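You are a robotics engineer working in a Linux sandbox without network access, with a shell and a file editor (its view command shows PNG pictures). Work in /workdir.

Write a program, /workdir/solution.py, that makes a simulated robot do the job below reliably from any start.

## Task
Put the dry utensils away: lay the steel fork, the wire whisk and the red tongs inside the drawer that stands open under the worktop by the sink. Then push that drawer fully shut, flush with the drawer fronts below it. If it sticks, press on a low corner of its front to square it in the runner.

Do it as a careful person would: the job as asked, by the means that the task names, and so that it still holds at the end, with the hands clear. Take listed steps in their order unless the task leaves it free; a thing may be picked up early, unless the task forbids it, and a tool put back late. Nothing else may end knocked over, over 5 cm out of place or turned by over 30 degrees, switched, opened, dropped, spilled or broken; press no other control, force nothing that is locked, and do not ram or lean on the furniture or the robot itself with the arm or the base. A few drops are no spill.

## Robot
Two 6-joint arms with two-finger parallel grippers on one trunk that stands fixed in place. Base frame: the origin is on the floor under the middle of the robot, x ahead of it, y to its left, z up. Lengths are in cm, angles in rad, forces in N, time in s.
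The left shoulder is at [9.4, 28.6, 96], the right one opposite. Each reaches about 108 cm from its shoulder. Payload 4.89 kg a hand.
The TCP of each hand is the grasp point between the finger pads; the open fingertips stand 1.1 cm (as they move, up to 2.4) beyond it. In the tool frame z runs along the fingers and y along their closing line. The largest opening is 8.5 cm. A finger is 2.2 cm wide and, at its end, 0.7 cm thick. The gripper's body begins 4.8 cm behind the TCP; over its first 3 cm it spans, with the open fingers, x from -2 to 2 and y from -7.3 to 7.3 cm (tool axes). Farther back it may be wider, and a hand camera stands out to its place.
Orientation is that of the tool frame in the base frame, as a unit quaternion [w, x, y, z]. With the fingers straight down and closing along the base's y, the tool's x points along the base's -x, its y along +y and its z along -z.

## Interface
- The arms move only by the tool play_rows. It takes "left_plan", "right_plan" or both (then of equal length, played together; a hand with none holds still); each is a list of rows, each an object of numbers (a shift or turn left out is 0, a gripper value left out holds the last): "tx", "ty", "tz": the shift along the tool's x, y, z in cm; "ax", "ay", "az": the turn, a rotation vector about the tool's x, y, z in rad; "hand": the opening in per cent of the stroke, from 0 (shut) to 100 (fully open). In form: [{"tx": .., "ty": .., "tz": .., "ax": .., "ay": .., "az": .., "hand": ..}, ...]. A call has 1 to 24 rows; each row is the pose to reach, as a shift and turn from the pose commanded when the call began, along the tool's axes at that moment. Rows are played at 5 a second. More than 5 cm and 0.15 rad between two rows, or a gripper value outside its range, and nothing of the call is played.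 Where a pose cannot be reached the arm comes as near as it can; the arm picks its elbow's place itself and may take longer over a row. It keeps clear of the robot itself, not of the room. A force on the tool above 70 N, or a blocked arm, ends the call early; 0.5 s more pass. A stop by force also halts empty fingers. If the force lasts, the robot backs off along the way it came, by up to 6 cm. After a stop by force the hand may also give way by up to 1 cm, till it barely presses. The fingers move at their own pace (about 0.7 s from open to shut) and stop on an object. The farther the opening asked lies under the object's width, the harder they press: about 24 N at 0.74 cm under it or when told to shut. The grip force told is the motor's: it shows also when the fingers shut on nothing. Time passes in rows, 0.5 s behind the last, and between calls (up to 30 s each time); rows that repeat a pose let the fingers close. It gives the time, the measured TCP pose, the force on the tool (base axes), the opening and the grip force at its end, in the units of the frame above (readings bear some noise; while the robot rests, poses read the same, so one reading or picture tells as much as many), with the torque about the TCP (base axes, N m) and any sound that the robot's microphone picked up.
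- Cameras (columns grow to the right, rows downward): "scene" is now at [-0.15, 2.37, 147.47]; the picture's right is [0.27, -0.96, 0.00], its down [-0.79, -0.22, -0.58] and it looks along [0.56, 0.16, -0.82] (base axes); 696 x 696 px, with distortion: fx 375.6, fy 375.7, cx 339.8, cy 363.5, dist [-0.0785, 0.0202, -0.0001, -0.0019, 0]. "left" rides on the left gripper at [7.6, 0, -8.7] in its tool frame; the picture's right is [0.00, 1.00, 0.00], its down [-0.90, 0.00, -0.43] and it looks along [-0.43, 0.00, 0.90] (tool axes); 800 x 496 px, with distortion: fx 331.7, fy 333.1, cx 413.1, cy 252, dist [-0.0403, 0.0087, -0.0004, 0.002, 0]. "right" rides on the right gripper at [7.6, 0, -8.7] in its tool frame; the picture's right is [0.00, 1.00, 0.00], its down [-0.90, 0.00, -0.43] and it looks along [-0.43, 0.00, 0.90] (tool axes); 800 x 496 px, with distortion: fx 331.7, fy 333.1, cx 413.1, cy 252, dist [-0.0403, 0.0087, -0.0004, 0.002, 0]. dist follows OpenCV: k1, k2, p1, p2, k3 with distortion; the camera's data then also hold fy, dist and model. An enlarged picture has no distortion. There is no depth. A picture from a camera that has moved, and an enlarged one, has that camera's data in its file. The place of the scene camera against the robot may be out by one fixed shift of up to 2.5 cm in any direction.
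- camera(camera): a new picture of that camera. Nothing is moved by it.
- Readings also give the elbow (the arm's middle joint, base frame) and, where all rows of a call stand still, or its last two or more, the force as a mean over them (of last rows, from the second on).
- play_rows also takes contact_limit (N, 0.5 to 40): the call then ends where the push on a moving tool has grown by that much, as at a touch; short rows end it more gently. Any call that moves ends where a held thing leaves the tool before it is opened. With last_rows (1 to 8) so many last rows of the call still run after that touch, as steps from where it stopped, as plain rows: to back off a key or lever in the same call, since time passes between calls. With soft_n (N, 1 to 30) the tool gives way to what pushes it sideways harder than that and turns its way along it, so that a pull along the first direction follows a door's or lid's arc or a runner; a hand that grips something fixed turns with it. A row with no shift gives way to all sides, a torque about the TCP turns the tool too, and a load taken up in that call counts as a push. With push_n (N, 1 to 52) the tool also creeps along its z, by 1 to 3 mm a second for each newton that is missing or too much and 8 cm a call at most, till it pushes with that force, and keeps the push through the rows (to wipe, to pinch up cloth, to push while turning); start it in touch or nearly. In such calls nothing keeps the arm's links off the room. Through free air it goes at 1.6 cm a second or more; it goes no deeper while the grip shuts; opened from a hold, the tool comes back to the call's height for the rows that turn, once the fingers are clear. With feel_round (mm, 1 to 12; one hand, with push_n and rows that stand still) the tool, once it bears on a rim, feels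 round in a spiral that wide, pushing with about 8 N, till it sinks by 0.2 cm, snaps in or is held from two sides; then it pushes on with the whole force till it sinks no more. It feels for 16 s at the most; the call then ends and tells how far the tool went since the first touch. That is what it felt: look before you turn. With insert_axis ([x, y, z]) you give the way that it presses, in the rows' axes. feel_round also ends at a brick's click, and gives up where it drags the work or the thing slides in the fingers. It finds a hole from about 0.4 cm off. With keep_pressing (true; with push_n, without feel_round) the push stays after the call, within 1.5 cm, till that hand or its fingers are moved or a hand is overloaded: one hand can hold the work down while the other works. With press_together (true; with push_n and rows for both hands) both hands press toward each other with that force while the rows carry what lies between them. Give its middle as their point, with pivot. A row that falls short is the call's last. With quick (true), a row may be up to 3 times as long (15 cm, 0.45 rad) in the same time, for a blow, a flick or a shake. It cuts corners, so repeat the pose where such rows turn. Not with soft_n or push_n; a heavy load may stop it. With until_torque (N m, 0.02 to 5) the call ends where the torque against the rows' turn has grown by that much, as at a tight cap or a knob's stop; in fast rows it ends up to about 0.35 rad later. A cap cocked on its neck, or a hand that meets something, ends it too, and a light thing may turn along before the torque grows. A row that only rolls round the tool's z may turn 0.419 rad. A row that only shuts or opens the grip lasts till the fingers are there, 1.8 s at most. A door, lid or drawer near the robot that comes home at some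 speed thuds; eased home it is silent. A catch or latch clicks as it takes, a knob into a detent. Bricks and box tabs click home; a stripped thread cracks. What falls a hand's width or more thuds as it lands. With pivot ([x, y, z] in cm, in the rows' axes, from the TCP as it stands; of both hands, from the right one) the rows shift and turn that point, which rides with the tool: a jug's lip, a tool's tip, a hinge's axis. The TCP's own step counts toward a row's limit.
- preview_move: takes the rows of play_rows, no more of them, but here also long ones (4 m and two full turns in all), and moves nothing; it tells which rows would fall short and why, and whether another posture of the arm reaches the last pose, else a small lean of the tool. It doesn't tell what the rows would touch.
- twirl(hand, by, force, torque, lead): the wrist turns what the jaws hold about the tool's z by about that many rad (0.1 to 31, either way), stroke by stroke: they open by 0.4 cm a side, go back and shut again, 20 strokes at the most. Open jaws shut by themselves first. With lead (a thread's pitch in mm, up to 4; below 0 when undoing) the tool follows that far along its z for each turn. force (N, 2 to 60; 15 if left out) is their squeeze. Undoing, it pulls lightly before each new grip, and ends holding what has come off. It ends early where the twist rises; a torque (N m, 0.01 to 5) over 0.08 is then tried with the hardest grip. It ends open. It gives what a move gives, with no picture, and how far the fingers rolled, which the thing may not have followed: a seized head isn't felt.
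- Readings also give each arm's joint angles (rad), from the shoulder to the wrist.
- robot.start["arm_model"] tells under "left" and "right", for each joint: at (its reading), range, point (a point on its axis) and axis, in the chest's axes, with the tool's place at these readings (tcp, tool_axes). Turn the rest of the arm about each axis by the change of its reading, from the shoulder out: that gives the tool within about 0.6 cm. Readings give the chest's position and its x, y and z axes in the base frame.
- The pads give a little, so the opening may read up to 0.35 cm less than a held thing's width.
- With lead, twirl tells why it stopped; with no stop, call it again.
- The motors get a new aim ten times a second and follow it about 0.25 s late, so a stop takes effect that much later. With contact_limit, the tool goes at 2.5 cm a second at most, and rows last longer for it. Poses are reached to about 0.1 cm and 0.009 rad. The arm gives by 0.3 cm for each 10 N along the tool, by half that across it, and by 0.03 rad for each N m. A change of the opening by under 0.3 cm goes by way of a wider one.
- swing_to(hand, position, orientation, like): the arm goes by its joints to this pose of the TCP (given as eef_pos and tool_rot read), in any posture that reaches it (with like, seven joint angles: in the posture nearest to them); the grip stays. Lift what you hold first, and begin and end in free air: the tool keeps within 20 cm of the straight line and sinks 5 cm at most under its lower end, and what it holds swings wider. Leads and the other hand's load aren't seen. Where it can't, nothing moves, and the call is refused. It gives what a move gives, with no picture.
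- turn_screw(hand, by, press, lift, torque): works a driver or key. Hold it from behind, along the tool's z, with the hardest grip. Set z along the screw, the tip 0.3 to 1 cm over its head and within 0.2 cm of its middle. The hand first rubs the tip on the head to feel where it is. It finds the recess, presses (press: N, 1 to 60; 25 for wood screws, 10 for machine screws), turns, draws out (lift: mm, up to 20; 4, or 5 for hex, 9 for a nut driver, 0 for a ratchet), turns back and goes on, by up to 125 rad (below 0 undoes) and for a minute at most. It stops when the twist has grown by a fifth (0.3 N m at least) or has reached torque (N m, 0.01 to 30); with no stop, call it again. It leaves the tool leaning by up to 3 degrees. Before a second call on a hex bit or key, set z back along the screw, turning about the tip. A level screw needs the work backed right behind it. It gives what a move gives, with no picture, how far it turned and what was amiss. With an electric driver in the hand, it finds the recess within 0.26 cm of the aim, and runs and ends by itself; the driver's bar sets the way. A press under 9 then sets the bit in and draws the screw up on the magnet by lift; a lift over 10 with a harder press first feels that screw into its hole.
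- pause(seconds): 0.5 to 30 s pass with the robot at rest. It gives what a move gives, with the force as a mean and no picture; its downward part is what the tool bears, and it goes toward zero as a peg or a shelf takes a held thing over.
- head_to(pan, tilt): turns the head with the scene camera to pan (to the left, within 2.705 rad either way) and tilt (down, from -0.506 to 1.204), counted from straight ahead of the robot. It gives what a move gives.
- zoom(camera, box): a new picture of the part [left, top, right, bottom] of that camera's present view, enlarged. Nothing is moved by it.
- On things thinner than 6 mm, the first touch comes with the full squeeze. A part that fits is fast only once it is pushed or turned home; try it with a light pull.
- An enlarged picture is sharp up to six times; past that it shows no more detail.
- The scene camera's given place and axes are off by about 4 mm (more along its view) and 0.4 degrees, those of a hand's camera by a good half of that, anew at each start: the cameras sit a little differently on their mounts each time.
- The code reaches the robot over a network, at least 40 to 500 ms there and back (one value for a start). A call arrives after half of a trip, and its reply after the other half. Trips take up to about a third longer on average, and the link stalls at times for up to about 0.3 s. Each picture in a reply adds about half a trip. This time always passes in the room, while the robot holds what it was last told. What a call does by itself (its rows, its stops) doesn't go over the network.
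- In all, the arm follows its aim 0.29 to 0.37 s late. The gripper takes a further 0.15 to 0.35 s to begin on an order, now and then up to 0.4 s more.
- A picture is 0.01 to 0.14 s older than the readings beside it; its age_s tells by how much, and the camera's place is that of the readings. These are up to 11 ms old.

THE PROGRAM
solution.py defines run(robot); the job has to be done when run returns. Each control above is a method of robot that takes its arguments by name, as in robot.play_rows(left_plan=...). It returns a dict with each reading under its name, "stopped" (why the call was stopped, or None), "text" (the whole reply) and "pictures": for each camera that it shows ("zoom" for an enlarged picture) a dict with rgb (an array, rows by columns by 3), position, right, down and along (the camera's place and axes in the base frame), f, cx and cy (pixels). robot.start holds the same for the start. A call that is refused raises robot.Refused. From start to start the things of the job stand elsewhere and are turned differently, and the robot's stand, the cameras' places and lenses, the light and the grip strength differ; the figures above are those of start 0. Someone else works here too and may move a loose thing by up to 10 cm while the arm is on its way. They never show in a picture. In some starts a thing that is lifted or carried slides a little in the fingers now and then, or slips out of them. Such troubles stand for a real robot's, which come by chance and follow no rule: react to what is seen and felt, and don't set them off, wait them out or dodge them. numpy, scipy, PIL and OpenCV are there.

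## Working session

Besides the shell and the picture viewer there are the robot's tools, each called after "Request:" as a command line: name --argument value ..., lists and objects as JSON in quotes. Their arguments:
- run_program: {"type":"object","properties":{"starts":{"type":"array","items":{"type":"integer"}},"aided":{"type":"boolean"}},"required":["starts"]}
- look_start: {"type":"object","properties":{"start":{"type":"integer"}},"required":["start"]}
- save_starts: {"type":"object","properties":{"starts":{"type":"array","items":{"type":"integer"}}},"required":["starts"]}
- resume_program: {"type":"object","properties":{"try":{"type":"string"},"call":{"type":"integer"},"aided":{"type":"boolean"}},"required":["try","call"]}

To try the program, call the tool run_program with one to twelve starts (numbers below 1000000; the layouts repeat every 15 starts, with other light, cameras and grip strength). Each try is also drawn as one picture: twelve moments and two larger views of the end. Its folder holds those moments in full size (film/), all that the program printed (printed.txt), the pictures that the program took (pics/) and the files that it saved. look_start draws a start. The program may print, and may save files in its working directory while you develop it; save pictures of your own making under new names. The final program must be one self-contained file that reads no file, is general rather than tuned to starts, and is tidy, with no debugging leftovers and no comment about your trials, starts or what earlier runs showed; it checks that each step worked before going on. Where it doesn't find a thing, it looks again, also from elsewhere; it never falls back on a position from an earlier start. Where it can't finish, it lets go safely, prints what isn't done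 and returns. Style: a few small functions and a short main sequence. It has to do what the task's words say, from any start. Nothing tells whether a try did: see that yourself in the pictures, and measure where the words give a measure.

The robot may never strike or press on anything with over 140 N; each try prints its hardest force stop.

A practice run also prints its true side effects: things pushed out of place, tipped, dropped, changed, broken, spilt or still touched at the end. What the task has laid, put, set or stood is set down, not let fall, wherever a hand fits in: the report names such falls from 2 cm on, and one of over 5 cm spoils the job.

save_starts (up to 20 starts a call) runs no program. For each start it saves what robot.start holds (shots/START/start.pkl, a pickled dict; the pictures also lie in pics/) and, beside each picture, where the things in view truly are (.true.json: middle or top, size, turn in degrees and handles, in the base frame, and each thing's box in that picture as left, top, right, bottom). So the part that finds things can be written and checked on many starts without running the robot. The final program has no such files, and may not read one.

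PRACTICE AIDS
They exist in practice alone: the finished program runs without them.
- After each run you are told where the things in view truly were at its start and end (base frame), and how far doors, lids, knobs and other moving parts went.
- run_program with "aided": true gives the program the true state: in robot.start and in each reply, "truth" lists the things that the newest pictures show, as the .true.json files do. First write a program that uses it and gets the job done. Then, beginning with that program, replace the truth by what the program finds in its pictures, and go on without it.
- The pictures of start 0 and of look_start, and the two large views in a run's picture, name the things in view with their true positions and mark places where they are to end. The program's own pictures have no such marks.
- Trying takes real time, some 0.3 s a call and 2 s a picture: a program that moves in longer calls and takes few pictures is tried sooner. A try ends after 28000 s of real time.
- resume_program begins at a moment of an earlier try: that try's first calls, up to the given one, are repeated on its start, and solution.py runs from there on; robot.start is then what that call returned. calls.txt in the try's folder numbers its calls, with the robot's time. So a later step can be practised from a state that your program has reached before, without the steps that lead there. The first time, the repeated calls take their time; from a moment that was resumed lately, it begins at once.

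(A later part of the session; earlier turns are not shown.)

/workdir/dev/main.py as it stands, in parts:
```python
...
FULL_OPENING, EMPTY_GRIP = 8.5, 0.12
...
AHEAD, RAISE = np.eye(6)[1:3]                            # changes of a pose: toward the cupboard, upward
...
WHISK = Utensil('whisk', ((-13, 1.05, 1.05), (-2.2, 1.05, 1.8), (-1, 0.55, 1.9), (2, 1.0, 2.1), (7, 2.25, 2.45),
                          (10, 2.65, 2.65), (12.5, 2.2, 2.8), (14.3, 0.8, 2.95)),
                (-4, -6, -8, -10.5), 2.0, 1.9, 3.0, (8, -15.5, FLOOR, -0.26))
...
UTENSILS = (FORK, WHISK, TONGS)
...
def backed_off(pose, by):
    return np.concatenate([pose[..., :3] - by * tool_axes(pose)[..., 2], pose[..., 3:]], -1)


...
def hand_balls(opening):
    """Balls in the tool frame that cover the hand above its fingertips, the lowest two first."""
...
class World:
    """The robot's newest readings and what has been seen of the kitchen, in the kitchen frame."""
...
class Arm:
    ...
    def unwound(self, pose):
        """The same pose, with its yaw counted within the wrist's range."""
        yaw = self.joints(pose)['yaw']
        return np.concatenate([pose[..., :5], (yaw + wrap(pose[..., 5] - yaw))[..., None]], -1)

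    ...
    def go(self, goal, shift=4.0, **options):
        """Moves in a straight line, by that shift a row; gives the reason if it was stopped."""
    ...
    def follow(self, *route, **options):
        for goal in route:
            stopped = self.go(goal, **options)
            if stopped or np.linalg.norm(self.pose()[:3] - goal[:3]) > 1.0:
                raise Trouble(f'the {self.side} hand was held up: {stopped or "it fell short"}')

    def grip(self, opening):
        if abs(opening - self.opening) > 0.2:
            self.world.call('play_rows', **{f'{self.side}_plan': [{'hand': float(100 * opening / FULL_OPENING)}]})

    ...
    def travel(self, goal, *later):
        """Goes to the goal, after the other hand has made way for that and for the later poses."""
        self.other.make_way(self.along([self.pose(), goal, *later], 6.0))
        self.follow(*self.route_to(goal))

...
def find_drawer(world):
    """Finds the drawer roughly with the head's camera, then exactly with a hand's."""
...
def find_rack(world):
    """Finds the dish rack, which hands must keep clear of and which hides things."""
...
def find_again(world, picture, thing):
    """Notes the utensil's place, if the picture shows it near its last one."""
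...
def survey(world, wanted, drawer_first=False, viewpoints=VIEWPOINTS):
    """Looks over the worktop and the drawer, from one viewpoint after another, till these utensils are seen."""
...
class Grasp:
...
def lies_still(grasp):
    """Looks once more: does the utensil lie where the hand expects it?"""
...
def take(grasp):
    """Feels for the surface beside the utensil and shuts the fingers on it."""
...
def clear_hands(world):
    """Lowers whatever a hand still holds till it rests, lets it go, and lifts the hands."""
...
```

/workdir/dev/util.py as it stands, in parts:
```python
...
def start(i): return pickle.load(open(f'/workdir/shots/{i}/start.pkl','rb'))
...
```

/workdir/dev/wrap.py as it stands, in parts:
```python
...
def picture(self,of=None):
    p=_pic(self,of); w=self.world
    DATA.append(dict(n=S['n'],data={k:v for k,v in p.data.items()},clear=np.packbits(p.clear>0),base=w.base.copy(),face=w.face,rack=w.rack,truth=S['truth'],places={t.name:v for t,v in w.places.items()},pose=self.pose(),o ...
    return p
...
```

```bash
cd /workdir; cmp solution.py dev/main_v6.py; sed -n '/plan_grasp whisk/,$p' runs/034_start239/log.txt | grep -v "match \(fork\|tongs\)\|clear_hands\|> survey\|< survey\|> plan" | cut -c1-175 | head -120
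```

```text
73 < plan_grasp right at -4.0 flip 0 pitch -12 roll 25 o5.2 goal [  8.  -15.   76.8 345. ]
76 t=140 camera right eye [ -6.6   0.1 111.9]
    match whisk 0.53 [ 8.9  9.9 91. ] -1 true [10.1 10.  93.7] err -1.2 -0.1 2deg 0.5s
78 t=144 zoom right eye [ -1.4 -11.8 120.9]
    match whisk 0.70 [ 9.4  9.9 91. ] 0 true [10.1 10.  93.7] err -0.7 -0.1 2deg 0.9s
80 t=147 zoom right eye [-31.2 -20.3 112.6]
    match whisk 0.53 [-47.   28.8  91. ] 107 true [10.1 10.  93.7] err -57.9 16.4 109deg 1.2s
83 t=154 zoom left eye [-27.3  -0.8 135.2]
    match whisk 0.48 [ 7.5  9.8 91. ] -3 true [10.1 10.  93.7] err -2.6 -0.3 -0deg 1.2s
86 t=162 zoom right eye [  0.  -17.7 120.3]
    match whisk 0.30 [-23.   -8.1  76.8] 73 true [10.1 10.  93.7] err -32.3 -19.4 75deg 0.8s
86 < plan_grasp right at -8.0 flip 3 pitch 0 roll 25 o4.0 goal [  8.  -15.   76.8 345. ]
88 t=167 camera right eye [  8.9  -0.  113.6]
    match whisk 0.92 [ 9.8  9.4 91. ] 0 true [10.1 10.  93.7] err -0.3 -0.6 3deg 0.4s
91 t=172 camera right eye [  9.3   2.8 106.3]
    match whisk 0.74 [11.4 15.1 91. ] 6 true [13.5 17.1 93.7] err -2.3 -1.7 -0deg 0.4s
92 < plan_grasp right at -4.0 flip 3 pitch -25 roll 35 o5.2 goal [  8.  -15.   76.8 345. ]
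95 t=178 camera right eye [  6.3   0.1 113.2]
    match whisk 0.59 [14.2 16.2 91. ] 2 true [14.9 16.7 93.3] err -0.7 -0.4 -4deg 0.6s
95 < plan_grasp right at -4.0 flip 3 pitch -25 roll 35 o5.2 goal [  8.  -15.   76.8 345. ]
97 t=181 camera right eye [  7.8   1.6 113. ]
    match whisk 0.74 [14.9 16.2 91. ] -3 true [14.9 16.7 93.3] err -0.1 -0.4 -8deg 0.5s
100 t=185 camera right eye [ 11.    6.5 107.2]
    match whisk 0.82 [14.2 16.3 91. ] 1 true [14.9 16.7 93.3] err -0.8 -0.3 -4deg 0.4s
100 > take
102 t=189   stop: row 9 (right hand): TOUCH [] [array([ 9.1, 14.7, 94.7,  0.6, -0.4,  3.2])]
106 t=192 camera right eye [ 12.7   9.2 103.7]
    match whisk 0.84 [14.8 16.5 91. ] 3 true [14.9 16.7 93.3] err -0.1 -0.2 -3deg 0.2s
108 < take [8.52, 1.7]
108 > lay
109 t=196   stop: row 3 (right hand): the held thing left the tool [] [array([ 9.4, 15. , 95.9,  0.6, -0.4,  3.2])]
109 < lay TROUBLE the right hand was held up: stopped in row 3 (right hand): the held thing left the tool; the commanded pose is now the measured one
114 t=204 zoom right eye [ -1.6 -11.7 121.2]
    match whisk 0.66 [14.8 17.5 91. ] 5 true [15.1 16.9 93.3] err -0.2 0.6 -2deg 1.1s
116 t=207 zoom right eye [-31.1 -20.3 112.9]
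    match whisk 0.51 [-47.1  28.4  91. ] 107 true [15.1 16.9 93.3] err -60.4 18.5 100deg 1.2s
119 t=214 zoom left eye [-27.1  -1.1 135.2]
    match whisk 0.42 [12.7 16.3 91. ] 9 true [15.1 16.9 93.3] err -2.4 -0.4 3deg 1.3s
122 t=221 zoom right eye [  0.1 -18.  120. ]
    match whisk 0.30 [-23.   -8.5  76.8] 73 true [15.1 16.9 93.3] err -40.7 -20.9 66deg 0.8s
122 < plan_grasp right at -8.0 flip 0 pitch -25 roll 35 o4.0 goal [  8.  -15.   76.8 345. ]
124 t=228 camera right eye [ -8.7   3.2 107. ]
    match whisk 0.46 [15.2 17.5 91. ] 3 true [15.1 16.9 93.3] err 0.2 0.5 -3deg 0.4s
126 t=232 zoom right eye [ 11.1 -12.6 120.8]
    match whisk 0.68 [14.3 17.5 91. ] 5 true [15.1 16.9 93.3] err -0.6 0.7 -2deg 0.7s
128 t=236 zoom right eye [-31.1 -20.1 113.1]
    match whisk 0.51 [-47.1  29.1  91. ] 107 true [15.1 16.9 93.3] err -60.4 19.2 100deg 1.0s
130 t=239 zoom right eye [  1.7 -21.5 113.3]
    match whisk 0.43 [10.9 15.8 91. ] 12 true [15.1 16.9 93.3] err -4.3 -0.7 5deg 0.9s
132 t=243 zoom right eye [ -0.1 -17.7 120. ]
    match whisk 0.29 [-23.   -8.5  76.8] 73 true [15.1 16.9 93.3] err -40.7 -20.9 66deg 0.6s
132 < plan_grasp right at -4.0 flip 0 pitch -25 roll 45 o4.0 goal [  8.  -15.   76.8 345. ]
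134 t=250 camera right eye [ -4.7   0.5 104.8]
    match whisk 0.42 [15.4 17.2 91. ] 13 true [15.1 16.9 93.3] err 0.4 0.2 6deg 0.5s
136 t=254 zoom right eye [ 11.1 -12.7 120.8]
    match whisk 0.62 [14.1 17.7 91. ] 4 true [15.1 16.9 93.3] err -0.9 0.9 -2deg 0.7s
138 t=258 zoom right eye [-31.  -20.3 112.8]
    match whisk 0.52 [-47.1  28.6  91. ] 107 true [15.1 16.9 93.3] err -60.5 18.7 100deg 0.8s
140 t=261 zoom right eye [  1.6 -21.4 113.3]
    match whisk 0.43 [11.  15.9 91. ] 11 true [15.1 16.9 93.3] err -4.2 -0.6 5deg 0.9s
142 t=264 zoom right eye [ -0.  -17.8 120. ]
    match whisk 0.30 [-23.   -8.6  76.8] 74 true [15.1 16.9 93.3] err -40.7 -21.0 67deg 0.6s
144 t=267 zoom right eye [ -1.6 -11.8 121. ]
    match whisk 0.67 [14.7 17.1 91. ] 6 true [15.1 16.9 93.3] err -0.4 0.2 -0deg 0.8s
146 t=270 zoom right eye [-31.1 -20.2 112.7]
    match whisk 0.51 [-47.   28.7  91. ] 106 true [15.1 16.9 93.3] err -60.3 18.8 99deg 1.0s
149 t=277 zoom left eye [-27.2  -0.9 135.3]
    match whisk 0.39 [13.7 16.7 91. ] 10 true [15.1 16.9 93.3] err -1.4 -0.0 3deg 0.9s
152 t=284 zoom right eye [  0.1 -17.8 120. ]
    match whisk 0.29 [-23.   -8.5  76.8] 73 true [15.1 16.9 93.3] err -40.7 -20.9 66deg 0.6s
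152 < plan_grasp right at -8.0 flip 3 pitch -25 roll 35 o5.2 goal [  8.  -15.   76.8 345. ]
154 t=290 camera right eye [  5.4   1.6 113.1]
    match whisk 0.79 [14.9 16.6 91. ] 1 true [15.1 16.9 93.3] err -0.2 -0.3 -6deg 0.4s
157 t=293 camera right eye [  7.3   6.5 107.2]
    match whisk 0.83 [14.5 17.  91. ] 4 true [15.1 16.9 93.3] err -0.6 0.1 -3deg 0.4s
157 > take
159 t=297   stop: row 9 (right hand): TOUCH [] [array([ 5.5, 14.6, 94.7,  0.6, -0.4,  3.2])]
163 t=300 camera right eye [  9.3   9.2 103.7]
    match whisk 0.86 [14.5 17.1 91. ] 7 true [15.1 16.9 93.3] err -0.5 0.3 1deg 0.4s
164 < take TROUBLE the fingers missed the whisk
169 t=310 zoom right eye [ 11.1 -12.8 120.7]
    match whisk 0.67 [14.6 17.9 91. ] 3 true [15.3 17.  93.3] err -0.5 0.9 -3deg 0.8s
171 t=314 zoom right eye [-31.1 -20.1 112.8]
    match whisk 0.53 [-47.   28.8  91. ] 106 true [15.3 17.  93.3] err -60.5 18.9 99deg 1.1s
173 t=318 zoom right eye [  1.7 -21.4 113.2]
    match whisk 0.41 [11.2 15.9 91. ] 12 true [15.3 17.  93.3] err -4.2 -0.6 5deg 1.1s
175 t=321 zoom right eye [ -0.1 -17.8 120. ]
    match whisk 0.28 [-23.   -8.6  76.8] 74 true [15.3 17.  93.3] err -40.9 -21.0 67deg 0.8s
175 < plan_grasp right at -4.0 flip 0 pitch -25 roll 45 o4.0 goal [  8.  -15.   76.8 345. ]
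177 t=328 camera right eye [ -4.6   1.3 104.9]
    match whisk 0.43 [12.8 16.4 91. ] 9 true [15.3 17.  93.3] err -2.5 -0.3 3deg 0.5s
179 t=332 zoom right eye [ -1.7 -11.9 120.8]
    match whisk 0.59 [14.8 16.9 91. ] 8 true [15.3 17.  93.3] err -0.5 -0.1 2deg 0.9s
182 t=339 zoom left eye [-50.3  10.4 150.9]
    match whisk 0.46 [-46.8  23.5  91. ] -95 true [15.3 17.  93.3] err -60.9 13.6 -101deg 1.1s
184 t=343 zoom left eye [-27.1  -1.  135.1]
    match whisk 0.40 [12.8 16.4 91. ] 9 true [15.3 17.  93.3] err -2.5 -0.3 2deg 0.9s
186 t=347 zoom left eye [-14.6 -19.2 117.2]
    match whisk 0.22 [-22.6  -4.9  76.8] -86 true [15.3 17.  93.3] err -40.2 -17.4 -92deg 0.7s
189 t=355 zoom right eye [ 10.8 -12.6 120.8]
    match whisk 0.68 [14.8 17.7 91. ] 4 true [15.3 17.  93.3] err -0.4 0.8 -2deg 1.0s
191 t=359 zoom right eye [-30.9 -20.4 112.8]
    match whisk 0.51 [-47.   28.4  91. ] 106 true [15.3 17.  93.3] err -60.6 18.5 100deg 1.2s
193 t=363 zoom right eye [  1.6 -21.5 113.4]
    match whisk 0.41 [11.  15.9 91. ] 12 true [15.3 17.  93.3] err -4.4 -0.6 5deg 1.1s
195 t=366 zoom right eye [ -0.  -17.6 120. ]
    match whisk 0.31 [-23.1  -7.8  76.8] -93 true [15.3 17.  93.3] err -41.0 -20.2 -99deg 0.8s
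195 < plan_grasp right at -8.0 flip 3 pitch -25 roll 35 o5.2 goal [  8.  -15.   76.8 345. ]
197 t=374 camera right eye [  5.    2.5 113. ]
    match whisk 0.78 [15.1 16.7 91. ] 1 true [15.3 17.  93.3] err -0.2 -0.3 -6deg 0.3s
200 t=377 camera right eye [  7.6   6.6 107.3]
    match whisk 0.81 [14.5 17.  91. ] 3 true [15.3 17.  93.3] err -0.8 0.1 -3deg 0.4s
200 > take
202 t=380   stop: row 9 (right hand): TOUCH [] [array([ 5.3, 14.7, 94.7,  0.6, -0.4,  3.2])]
206 t=384 camera right eye [  9.2   9.3 103.7]
    match whisk 0.84 [14.8 17.2 91. ] 6 true [15.3 17.  93.3] err -0.4 0.2 -0deg 0.4s
207 < take TROUBLE the fingers missed the whisk
212 t=394 zoom right eye [ -1.7 -11.8 120.9]
    match whisk 0.53 [15.  17.5 91. ] 4 true [15.3 17.1 93.3] err -0.3 0.5 -2deg 0.9s
215 t=402 zoom left eye [-50.3  10.2 151.1]
```

```bash
cd /workdir; python - <<'E'
import glob,re,collections
for f in sorted(glob.glob('runs/0[123]*/log.txt')):
    L=open(f).read().split('\n'); th=None; g=None; z=None
    for l in L:
        m=re.search(r'> plan_grasp (\w+)',l)
        if m: th=m[1]
        m=re.search(r'< plan_grasp (\w+) at (\S+) flip (\d) pitch (\S+) roll (\S+) o(\S+)',l)
        if m: g=m.groups()
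        m=re.search(r'match %s .*true \[(.*?)\]'%th,l)
        if m and g and 'lay' not in l: z=m[1]
        if g and abs(float(g[4]))>=(25 if th!='fork' else 12) and ('< take' in l or '< lay' in l):
            if '< take' in l: print('\n',f.split('/')[1],th,*g,'|',z,'|',l.split('take')[1][:50],end='')
            else: print(' lay',l.split('lay')[1][:40],end='')
E
```

```text
 018_start76 whisk right -4.0 3 0 -25 5.2 |  3.4  9.  93.7 |  [8.53, 2.04] lay  
 018_start89 whisk right -4.0 0 -12 25 5.2 |  9.8 10.4 93.7 |  TROUBLE the whisk has moved between the fingers
 018_start89 whisk right -4.0 3 -12 25 4.0 |  9.8 10.4 93.7 |  [8.5, 2.08] lay  
 019_start104 whisk right -4.0 0 0 25 5.2 |  1.7 10.8 93.7 |  [8.51, 2.01] lay  
 019_start91 whisk right -4.0 3 12 -35 5.2 | 12.7 12.7 93.7 |  [8.54, 2.07] lay  
 020_start107 fork left 0.7 0 0 -25 1.9 | -23.7  15.6  93.8 |  TROUBLE a finger met something beside the fork
 020_start107 fork left 0.7 3 -12 -25 3.1 | -23.7  15.2  93.9 |  [0.44, 8.53] lay  TROUBLE the left hand was held up: stop
 020_start118 fork left -6.5 3 12 12 2.2 | -24.1  14.7  93.3 |  [1.09, 8.53] lay  
 021_start121 whisk right -4.0 3 0 -25 5.2 |  3.1  9.3 93.7 |  [8.55, 2.05] lay  
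 021_start126 fork right -1.3 3 -12 -18 3.2 | -25.5  25.7  92.1 |  [8.52, 0.78] lay  TROUBLE the right hand was held up: sto
 022_start149 whisk right -4.0 0 -12 25 5.2 |  9.3 10.2 93.7 |  [8.52, 2.07] lay  
 022_start164 whisk right -4.0 0 -12 25 5.2 | 17.8  6.6 93.7 |  TROUBLE the whisk has moved between the fingers
 022_start164 whisk right -4.0 3 -12 25 4.0 | 17.8  6.6 93.7 |  [8.53, 2.07] lay  
 024_start166 whisk right -4.0 3 0 -25 5.2 |  3.6  9.9 93.7 |  [8.49, 2.09] lay  
 024_start172 whisk right -4.0 3 0 35 4.0 |  8.8 17.8 93.7 |  [8.51, 1.98] lay  
 033_start239 whisk right -8.0 3 -12 25 4.0 | 17.9  7.5 93.7 |  [8.51, 2.04] lay  
 034_start226 whisk right -4.0 3 0 -25 5.2 |  3.2  9.6 93.7 |  [8.53, 2.08] lay  
 034_start233 fork left -1.3 3 -25 -12 2.0 | -22.5  20.5  92.1 |  [0.85, 8.53] lay  
 034_start239 whisk right -4.0 3 -25 35 5.2 | 14.9 16.7 93.3 |  [8.52, 1.7] lay  TROUBLE the right hand was held up: sto
 034_start239 whisk right -8.0 3 -25 35 5.2 | 15.1 16.9 93.3 |  TROUBLE the fingers missed the whisk
 034_start239 whisk right -8.0 3 -25 35 5.2 | 15.3 17.  93.3 |  TROUBLE the fingers missed the whisk
```

```bash
cd /workdir/dev; cat > wrap_roll2.py <<'E'
"""dev: how well does the whisk stay in a hand that leans across it?"""
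import wrap,main
from wrap import *
_pose=Grasp.pose; M={'d':0}
def pose(self,places,upright=False): return _pose(self,places,upright)-RAISE*M['d']
Grasp.pose=pose
def run(robot):
    w=World(robot); main.find_drawer(w); main.find_rack(w); main.survey(w,list(UTENSILS)); T=WHISK
    k=int(abs(w.readings['left_force'][0])*10+abs(w.readings['right_force'][1])*100); r=np.random.default_rng(k)
    trials=[(ro,g,p,d) for ro,p in ((35,25),(45,0),(45,25)) for g in (-4,0,1.5) for d in (0,.25)]
    for i in r.permutation(len(trials)):
        ro,grip,pitch,M['d']=trials[i]; d=M['d']
        if T not in w.places: print('not found',S['truth'].get('whisk',{}).get('centre')); return
        opts=[]; M['d']=0
        for arm in w.arms:
            for flip in (0,np.pi):
                for sp in (1,-1):
                    for sr in (1,-1):
                        g=Grasp(arm,T,w.places[T],grip,flip,np.radians(pitch*sp),np.radians(ro*sr),1.2); pose=g.pose(g.place)
                        poses=np.array([backed_off(pose,by) for by in (0.3,4,9,13)]+[pose+RAISE*6])
                        room=arm.room(poses,np.vstack([hand_balls(g.opening),hand_balls(g.shut)[:2]]),but=T).min()
                        opts.append((min(room,.5)-.001*np.linalg.norm((arm.unwound(pose)-arm.pose())*[1,1,1,0,0,20]),len(opts),g,room))
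        _,_,g,room=max(opts); M['d']=d
        if room<.1: print(ro,grip,pitch,'no room'); continue
        arm=g.arm; z0=0
        try:
            for _ in range(3):
                pose=g.pose(w.places[T]); g.place=w.places[T]; arm.travel(backed_off(pose,13),pose); arm.grip(FULL_OPENING)
                if lies_still(g): break
            z0=S['truth']['whisk']['centre'][2]
            arm.grip(g.opening); arm.follow(backed_off(g.pose(w.places[T]),5)); lies_still(g)
            main.take(g); start=arm.pose(); O=[arm.opening]; F=w.readings[arm.side+'_force']
            for n in range(3):
                st=arm.go(start+RAISE*(4+2*(n%2))-AHEAD*2*(n%2),shift=1.5); O.append(arm.opening)
                if st or arm.opening<.05: break
            arm.picture(); z1=S['truth'].get('whisk',{}).get('centre',[0,0,0])[2]-(arm.pose()[2]-start[2])
            arm.go(start+RAISE*.3,shift=.5,contact_limit=5); arm.grip(g.narrow); arm.follow(backed_off(arm.pose(),13)); arm.grip(FULL_OPENING)
            ok=find_again(w,arm.picture(),T)
            print('r',ro,'p',pitch,'g',grip,'d',d,'z %.1f %.1f'%(z0,z1),' '.join('%.2f'%o for o in O[::len(O)-1]),'F %.0f'%F[2])
            if not ok: main.survey(w,[T])
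        except Trouble as t:
            print('r',ro,'p',pitch,'g',grip,'d',d,'z %.1f'%z0,str(t)[:25]); main.clear_hands(w); main.survey(w,[T])
E
cat > ../solution.py <<'E'
import sys; sys.path.insert(0,'/workdir/dev')
from wrap_roll2 import run
E
```

```text
(no output)
```

Request:
run_program --starts '[243,245,247,252]' --aided true

```text
start 243: the program ran to its end; ended at 291 s after 165 calls; force stops 0; side effects: none; picture: runs/035_start243/film.png
truly, at the start (base frame, cm): fork middle [86.5, -4.9, 92.1], turned 70.0 degrees; top sink drawer inside top [64.9, -28.9, 76.8], turned -90.0 degrees; whisk middle [72.7, -41.7, 93.7], turned -71.0 degrees; tongs middle [76.2, -1.0, 92.5], turned 90.0 degrees; top sink drawer middle [58.2, -28.9, 78.7], slid to 30.0 (shut 0.0, open 47.5)
truly, at the end (base frame, cm): fork middle [86.5, -4.9, 92.1], turned 70.0 degrees; top sink drawer inside top [64.9, -28.9, 76.8], turned -90.0 degrees; whisk middle [76.0, -24.2, 93.1], turned -58.0 degrees; tongs middle [76.2, -1.0, 92.5], turned 90.0 degrees; top sink drawer middle [58.2, -28.9, 78.7], slid to 30.0 (shut 0.0, open 47.5); dish rack middle [100.0, -37.0, 97.3], turned -90.0 degrees
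truly, parts that move: top sink drawer slides from 0 (shut) to 475 (open) mm: 300 at the start, 300 to 300 on the way, 300 at the end; second sink drawer slides from 0 (shut) to 475 (open) mm: 0 at the start, 0 to 0 on the way, 0 at the end
45 1.5 0 no room
45 1.5 0 no room
r 45 p 25 g 0 d 0.25 z 0.0 the whisk could not be se
r 35 p 25 g 0 d 0 z 0.0 the whisk could not be se
r 45 p 25 g 1.5 d 0 z 0.0 the whisk could not be se
r 45 p 25 g 1.5 d 0.25 z 93.7 the whisk could not be se
45 0 0 no room
45 -4 0 no room
r 45 p 25 g -4 d 0 z 93.7 the whisk could not be se
r 45 p 25 g -4 d 0.25 z 93.7 the whisk could not be se
r 35 p 25 g -4 d 0.25 z 93.7 93.7 1.99 1.99 F 5
r 35 p 25 g 1.5 d 0.25 z 93.6 93.6 3.03 3.03 F 8
r 45 p 25 g 0 d 0 z 0.0 the whisk could not be se
45 0 0 no room
r 35 p 25 g 1.5 d 0 z 93.5 93.4 3.17 3.17 F 4
45 -4 0 no room
r 35 p 25 g -4 d 0 z 93.5 the whisk could not be se
r 35 p 25 g 0 d 0.25 z 93.5 the whisk moved between t

start 245: the program ran to its end; ended at 251 s after 196 calls; force stops 0; side effects: none; picture: runs/035_start245/film.png
truly, at the start (base frame, cm): fork middle [81.9, 1.3, 92.1], turned 85.0 degrees; top sink drawer inside top [59.9, -23.9, 76.8], turned -90.0 degrees; whisk middle [63.6, -30.4, 93.7], turned -101.0 degrees; tongs middle [69.0, 10.9, 92.7], turned 82.0 degrees; top sink drawer middle [53.3, -23.9, 78.7], slid to 30.0 (shut 0.0, open 47.5)
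truly, at the end (base frame, cm): fork middle [81.9, 1.3, 92.1], turned 85.0 degrees; top sink drawer inside top [59.9, -23.9, 76.8], turned -90.0 degrees; whisk middle [73.1, -40.7, 92.7], turned -76.0 degrees; tongs middle [69.0, 10.9, 92.7], turned 82.0 degrees; top sink drawer middle [53.3, -23.9, 78.7], slid to 30.0 (shut 0.0, open 47.5); dish rack middle [95.0, -32.0, 97.3], turned -90.0 degrees
truly, parts that move: top sink drawer slides from 0 (shut) to 475 (open) mm: 300 at the start, 300 to 300 on the way, 300 at the end; second sink drawer slides from 0 (shut) to 475 (open) mm: 0 at the start, 0 to 0 on the way, 0 at the end
r 45 p 25 g -4 d 0 z 93.7 the whisk moved between t
r 35 p 25 g 1.5 d 0 z 93.7 93.0 3.05 2.94 F 4
r 35 p 25 g 0 d 0.25 z 93.7 93.6 2.49 2.40 F 8
r 35 p 25 g 1.5 d 0.25 z 93.7 93.0 3.05 2.91 F 6
45 0 0 no room
r 35 p 25 g 0 d 0 z 93.7 93.3 2.47 2.19 F 3
r 45 p 25 g 1.5 d 0.25 z 93.7 93.6 2.95 2.95 F 9
45 -4 0 no room
r 45 p 25 g 0 d 0 z 93.7 88.8 2.34 0.02 F 3
45 -4 0 no room
r 35 p 25 g -4 d 0.25 z 92.7 the whisk could not be se
r 45 p 25 g 0 d 0.25 z 92.7 the whisk could not be se
45 1.5 0 no room
45 1.5 0 no room
45 1.5 25 no room
r 45 p 25 g -4 d 0.25 z 92.7 the whisk could not be se
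r 35 p 25 g -4 d 0 z 0.0 the whisk could not be se
45 0 0 no room

start 247: the program ran to its end; ended at 292 s after 214 calls; force stops 0; side effects: none; picture: runs/035_start247/film.png
truly, at the start (base frame, cm): fork middle [67.2, -6.4, 92.1], turned 8.0 degrees; top sink drawer inside top [49.9, -23.9, 76.8], turned -90.0 degrees; whisk middle [55.5, -32.1, 93.7], turned -102.0 degrees; tongs middle [58.5, 12.2, 92.7], turned -93.0 degrees; top sink drawer middle [43.3, -23.9, 78.7], slid to 30.0 (shut 0.0, open 47.5)
truly, at the end (base frame, cm): fork middle [67.2, -6.4, 92.1], turned 8.0 degrees; top sink drawer inside top [49.9, -23.9, 76.8], turned -90.0 degrees; whisk middle [56.9, -40.9, 93.1], turned -92.0 degrees; tongs middle [58.5, 12.2, 92.7], turned -93.0 degrees; top sink drawer middle [43.3, -23.9, 78.7], slid to 30.0 (shut 0.0, open 47.5); dish rack middle [85.0, -32.0, 97.3], turned -90.0 degrees
truly, parts that move: top sink drawer slides from 0 (shut) to 475 (open) mm: 300 at the start, 300 to 300 on the way, 300 at the end; second sink drawer slides from 0 (shut) to 475 (open) mm: 0 at the start, 0 to 0 on the way, 0 at the end
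r 35 p 25 g 1.5 d 0 z 93.7 93.6 3.26 3.26 F 3
r 35 p 25 g -4 d 0 z 93.7 93.7 2.01 2.01 F -0
r 45 p 25 g 1.5 d 0.25 z 93.7 93.4 2.99 2.84 F 10
r 35 p 25 g 0 d 0 z 93.7 93.5 2.57 2.55 F 4
r 35 p 25 g -4 d 0.25 z 93.7 the whisk moved between t
r 45 p 25 g 0 d 0 z 93.7 the whisk could not be se
45 -4 0 no room
r 45 p 25 g 0 d 0.25 z 93.7 the whisk could not be se
45 -4 0 no room
45 0 0 no room
r 45 p 25 g -4 d 0 z 93.7 the whisk could not be se
45 0 0 no room
r 35 p 25 g 1.5 d 0.25 z 93.7 the whisk could not be se
r 35 p 25 g 0 d 0.25 z 93.7 the whisk could not be se
r 45 p 25 g 1.5 d 0 z 0.0 the whisk could not be se
45 1.5 0 no room
r 45 p 25 g -4 d 0.25 z 93.1 93.3 1.96 1.93 F 10
45 1.5 0 no room

start 252: the program ran to its end; ended at 228 s after 138 calls; force stops 0; side effects: none; picture: runs/035_start252/film.png
truly, at the start (base frame, cm): fork middle [76.5, 2.4, 92.1], turned 56.0 degrees; top sink drawer inside top [54.9, -28.9, 76.8], turned -90.0 degrees; whisk middle [65.2, -33.8, 93.7], turned -72.0 degrees; tongs middle [60.8, 5.8, 92.5], turned -92.0 degrees; top sink drawer middle [48.3, -28.9, 78.7], slid to 30.0 (shut 0.0, open 47.5)
truly, at the end (base frame, cm): fork middle [76.5, 2.4, 92.1], turned 56.0 degrees; top sink drawer inside top [54.9, -28.9, 76.8], turned -90.0 degrees; whisk middle [62.6, -43.6, 93.5], turned -70.0 degrees; tongs middle [60.8, 5.8, 92.5], turned -92.0 degrees; top sink drawer middle [48.3, -28.9, 78.7], slid to 30.0 (shut 0.0, open 47.5); dish rack middle [90.0, -37.0, 97.3], turned -90.0 degrees
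truly, parts that move: top sink drawer slides from 0 (shut) to 475 (open) mm: 300 at the start, 300 to 300 on the way, 300 at the end; second sink drawer slides from 0 (shut) to 475 (open) mm: 0 at the start, 0 to 0 on the way, 0 at the end
45 -4 0 no room
r 45 p 25 g 0 d 0 z 93.7 the whisk could not be se
45 0 0 no room
r 45 p 25 g -4 d 0.25 z 0.0 the whisk could not be se
45 1.5 0 no room
r 35 p 25 g -4 d 0 z 0.0 the whisk could not be se
r 35 p 25 g 1.5 d 0 z 93.7 the whisk could not be se
r 45 p 25 g 1.5 d 0.25 z 93.7 the whisk could not be se
r 35 p 25 g -4 d 0.25 z 0.0 the whisk could not be se
45 0 0 no room
45 1.5 0 no room
r 45 p 25 g 1.5 d 0 z 93.7 93.5 2.42 2.24 F 7
r 35 p 25 g 1.5 d 0.25 z 93.7 the whisk could not be se
r 45 p 25 g 0 d 0.25 z 0.0 the whisk could not be se
45 -4 0 no room
r 45 p 25 g -4 d 0 z 0.0 the whisk could not be se
r 35 p 25 g 0 d 0 z 93.5 the whisk could not be se
r 35 p 25 g 0 d 0.25 z 93.5 the whisk could not be se
```

```bash
cd /workdir; cp dev/main_v6.py solution.py
```

```text
(no output)
```

```bash
cd /workdir; python - <<'E'
import glob,re,numpy as np
np.set_printoptions(suppress=True,linewidth=200,precision=2)
rows=[]
for f in sorted(glob.glob('runs/02[0-6]*/log.txt')+glob.glob('runs/03[2-5]*/log.txt')):
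    L=open(f).read().split('\n'); cam=False; last={}; first=False; eye=None
    for l in L:
        if ' eye ' in l: cam=' camera ' in l; first=True
        if '< lay' in l and 'TROUBLE' not in l: last={}
        m=re.search(r'match (\w+) (\S+) \[(.*?)\] (-?\d+) true \[(.*?)\] err (\S+) (\S+) (-?\d+)deg',l)
        if not m: continue
        th=m[1]; s=float(m[2]); p=np.array([*map(float,m[3].split()),float(m[4])]); e=np.array([float(m[k]) for k in (6,7,8)])
        if cam and first and th in last and p[2]==last[th][2]:
            d=np.linalg.norm(p[:2]-last[th][:2]); da=abs((p[3]-last[th][3]+180)%360-180)
            rows.append((f.split('/')[1],th,s,d,da,*e))
        if s>(.55 if cam else .62): last[th]=p
        first=False
for th in ('fork','whisk','tongs'):
    R=[r for r in rows if r[1]==th]
    for lo,hi in ((0,.35),(.35,.45),(.45,.55),(.55,.62),(.62,.75),(.75,2)):
        q=[r for r in R if lo<r[2]<=hi]; a=[r for r in q if r[3]<2 and r[4]<11.5]
        if q: print(th,lo,hi,'n',len(q),'agree',len(a),'| along',np.percentile([abs(r[5]) for r in a],[50,90,100]) if a else '','across',np.percentile([abs(r[6]) for r in a],[50,90,100]) if a else '')
E
grep -h -B1 "match whisk 0.[0-4]" runs/035*/log.txt | grep -A1 camera | grep -v "^--" | paste - - | cut -c1-170 | head -40
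```

```text
fork 0 0.35 n 2 agree 1 | along [0.2 0.2 0.2] across [0.2 0.2 0.2]
fork 0.35 0.45 n 34 agree 23 | along [ 0.6   1.36 25.9 ] across [0.1 0.4 6. ]
fork 0.45 0.55 n 66 agree 47 | along [ 0.3   0.88 25.9 ] across [0.2 0.5 5.6]
fork 0.55 0.62 n 23 agree 20 | along [0.25 0.6  0.9 ] across [0.1  0.43 1.  ]
fork 0.62 0.75 n 65 agree 61 | along [0.3 0.9 1.5] across [0.1 0.4 0.5]
fork 0.75 2 n 384 agree 376 | along [0.2 0.5 2. ] across [0.1 0.3 1.3]
whisk 0 0.35 n 2 agree 0 | along  across 
whisk 0.35 0.45 n 9 agree 1 | along [0.4 0.4 0.4] across [0.2 0.2 0.2]
whisk 0.45 0.55 n 32 agree 19 | along [0.5  1.74 2.2 ] across [0.5  1.12 1.3 ]
whisk 0.55 0.62 n 38 agree 32 | along [0.7 1.9 3.1] across [0.6  1.09 1.3 ]
whisk 0.62 0.75 n 51 agree 45 | along [0.5  1.36 2.6 ] across [0.2  0.98 1.5 ]
whisk 0.75 2 n 157 agree 153 | along [0.4 0.8 1.8] across [0.2 0.4 1. ]
tongs 0.75 2 n 116 agree 112 | along [0.6  1.09 1.6 ] across [0.1 0.3 0.4]
31 t=62 camera right eye [ 6.  -3.9 99.6]	    match whisk 0.40 [ 4.5 13.2 91. ] 25 true [ 4.5 13.2 93.7] err 0.0 0.0 2deg 0.4s
164 t=199 camera right eye [  7.2  -1.1 107.3]	    match whisk 0.37 [ 6.7  9.1 91. ] 1 true [17.  14.2 92.8] err -11.2 -2.5 -13deg 0.5s
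179 t=221 camera right eye [ 7.7  2.7 96.5]	    match whisk 0.48 [17.  14.1 91. ] 21 true [17.  14.3 92.7] err -0.1 -0.1 7deg 0.5s
128 t=158 camera right eye [ 5.4 -0.8 96.7]	    match whisk 0.42 [11.7  5.8 91. ] 7 true [16.2  8.4 93.7] err -4.7 -2.1 1deg 0.4s
143 t=180 camera right eye [ 5.4 -1.  96.6]	    match whisk 0.42 [19.3 10.3 91. ] 13 true [16.5  8.8 93.7] err 3.0 1.2 8deg 0.4s
152 t=196 camera right eye [ 1.2 -4.3 99.9]	    match whisk 0.49 [14.8  7.2 91. ] 10 true [16.6  8.5 93.7] err -1.9 -1.1 4deg 0.5s
182 t=241 camera right eye [ 5.4  0.9 97.3]	    match whisk 0.39 [13.5  6.3 91. ] 5 true [16.9  8.2 93.1] err -3.3 -2.0 8deg 0.4s
17 t=25 camera right eye [-3.3 -2.3 99.6]	    match whisk 0.32 [ 3.4 20.  91. ] -22 true [13.9  9.3 93.7] err -6.6 13.5 -40deg 0.4s
27 t=46 camera right eye [ -2.5  -8.6 107.1]	    match whisk 0.49 [11.9  7.7 91. ] 19 true [13.9  9.3 93.7] err -2.4 -0.9 1deg 0.5s
40 t=67 camera right eye [ 5.3  0.2 97.7]	    match whisk 0.43 [11.4  8.1 91. ] 33 true [13.9  9.3 93.7] err -2.8 -0.4 15deg 0.4s
55 t=94 camera right eye [ -2.3  -8.9 106.9]	    match whisk 0.48 [12.1  7.7 91. ] 20 true [13.9  9.3 93.7] err -2.2 -0.9 2deg 0.5s
119 t=197 camera right eye [ 4.9 -1.1 97.5]	    match whisk 0.48 [14.4  9.9 91. ] 28 true [14.3  9.9 93.5] err 0.1 -0.1 8deg 0.3s
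```

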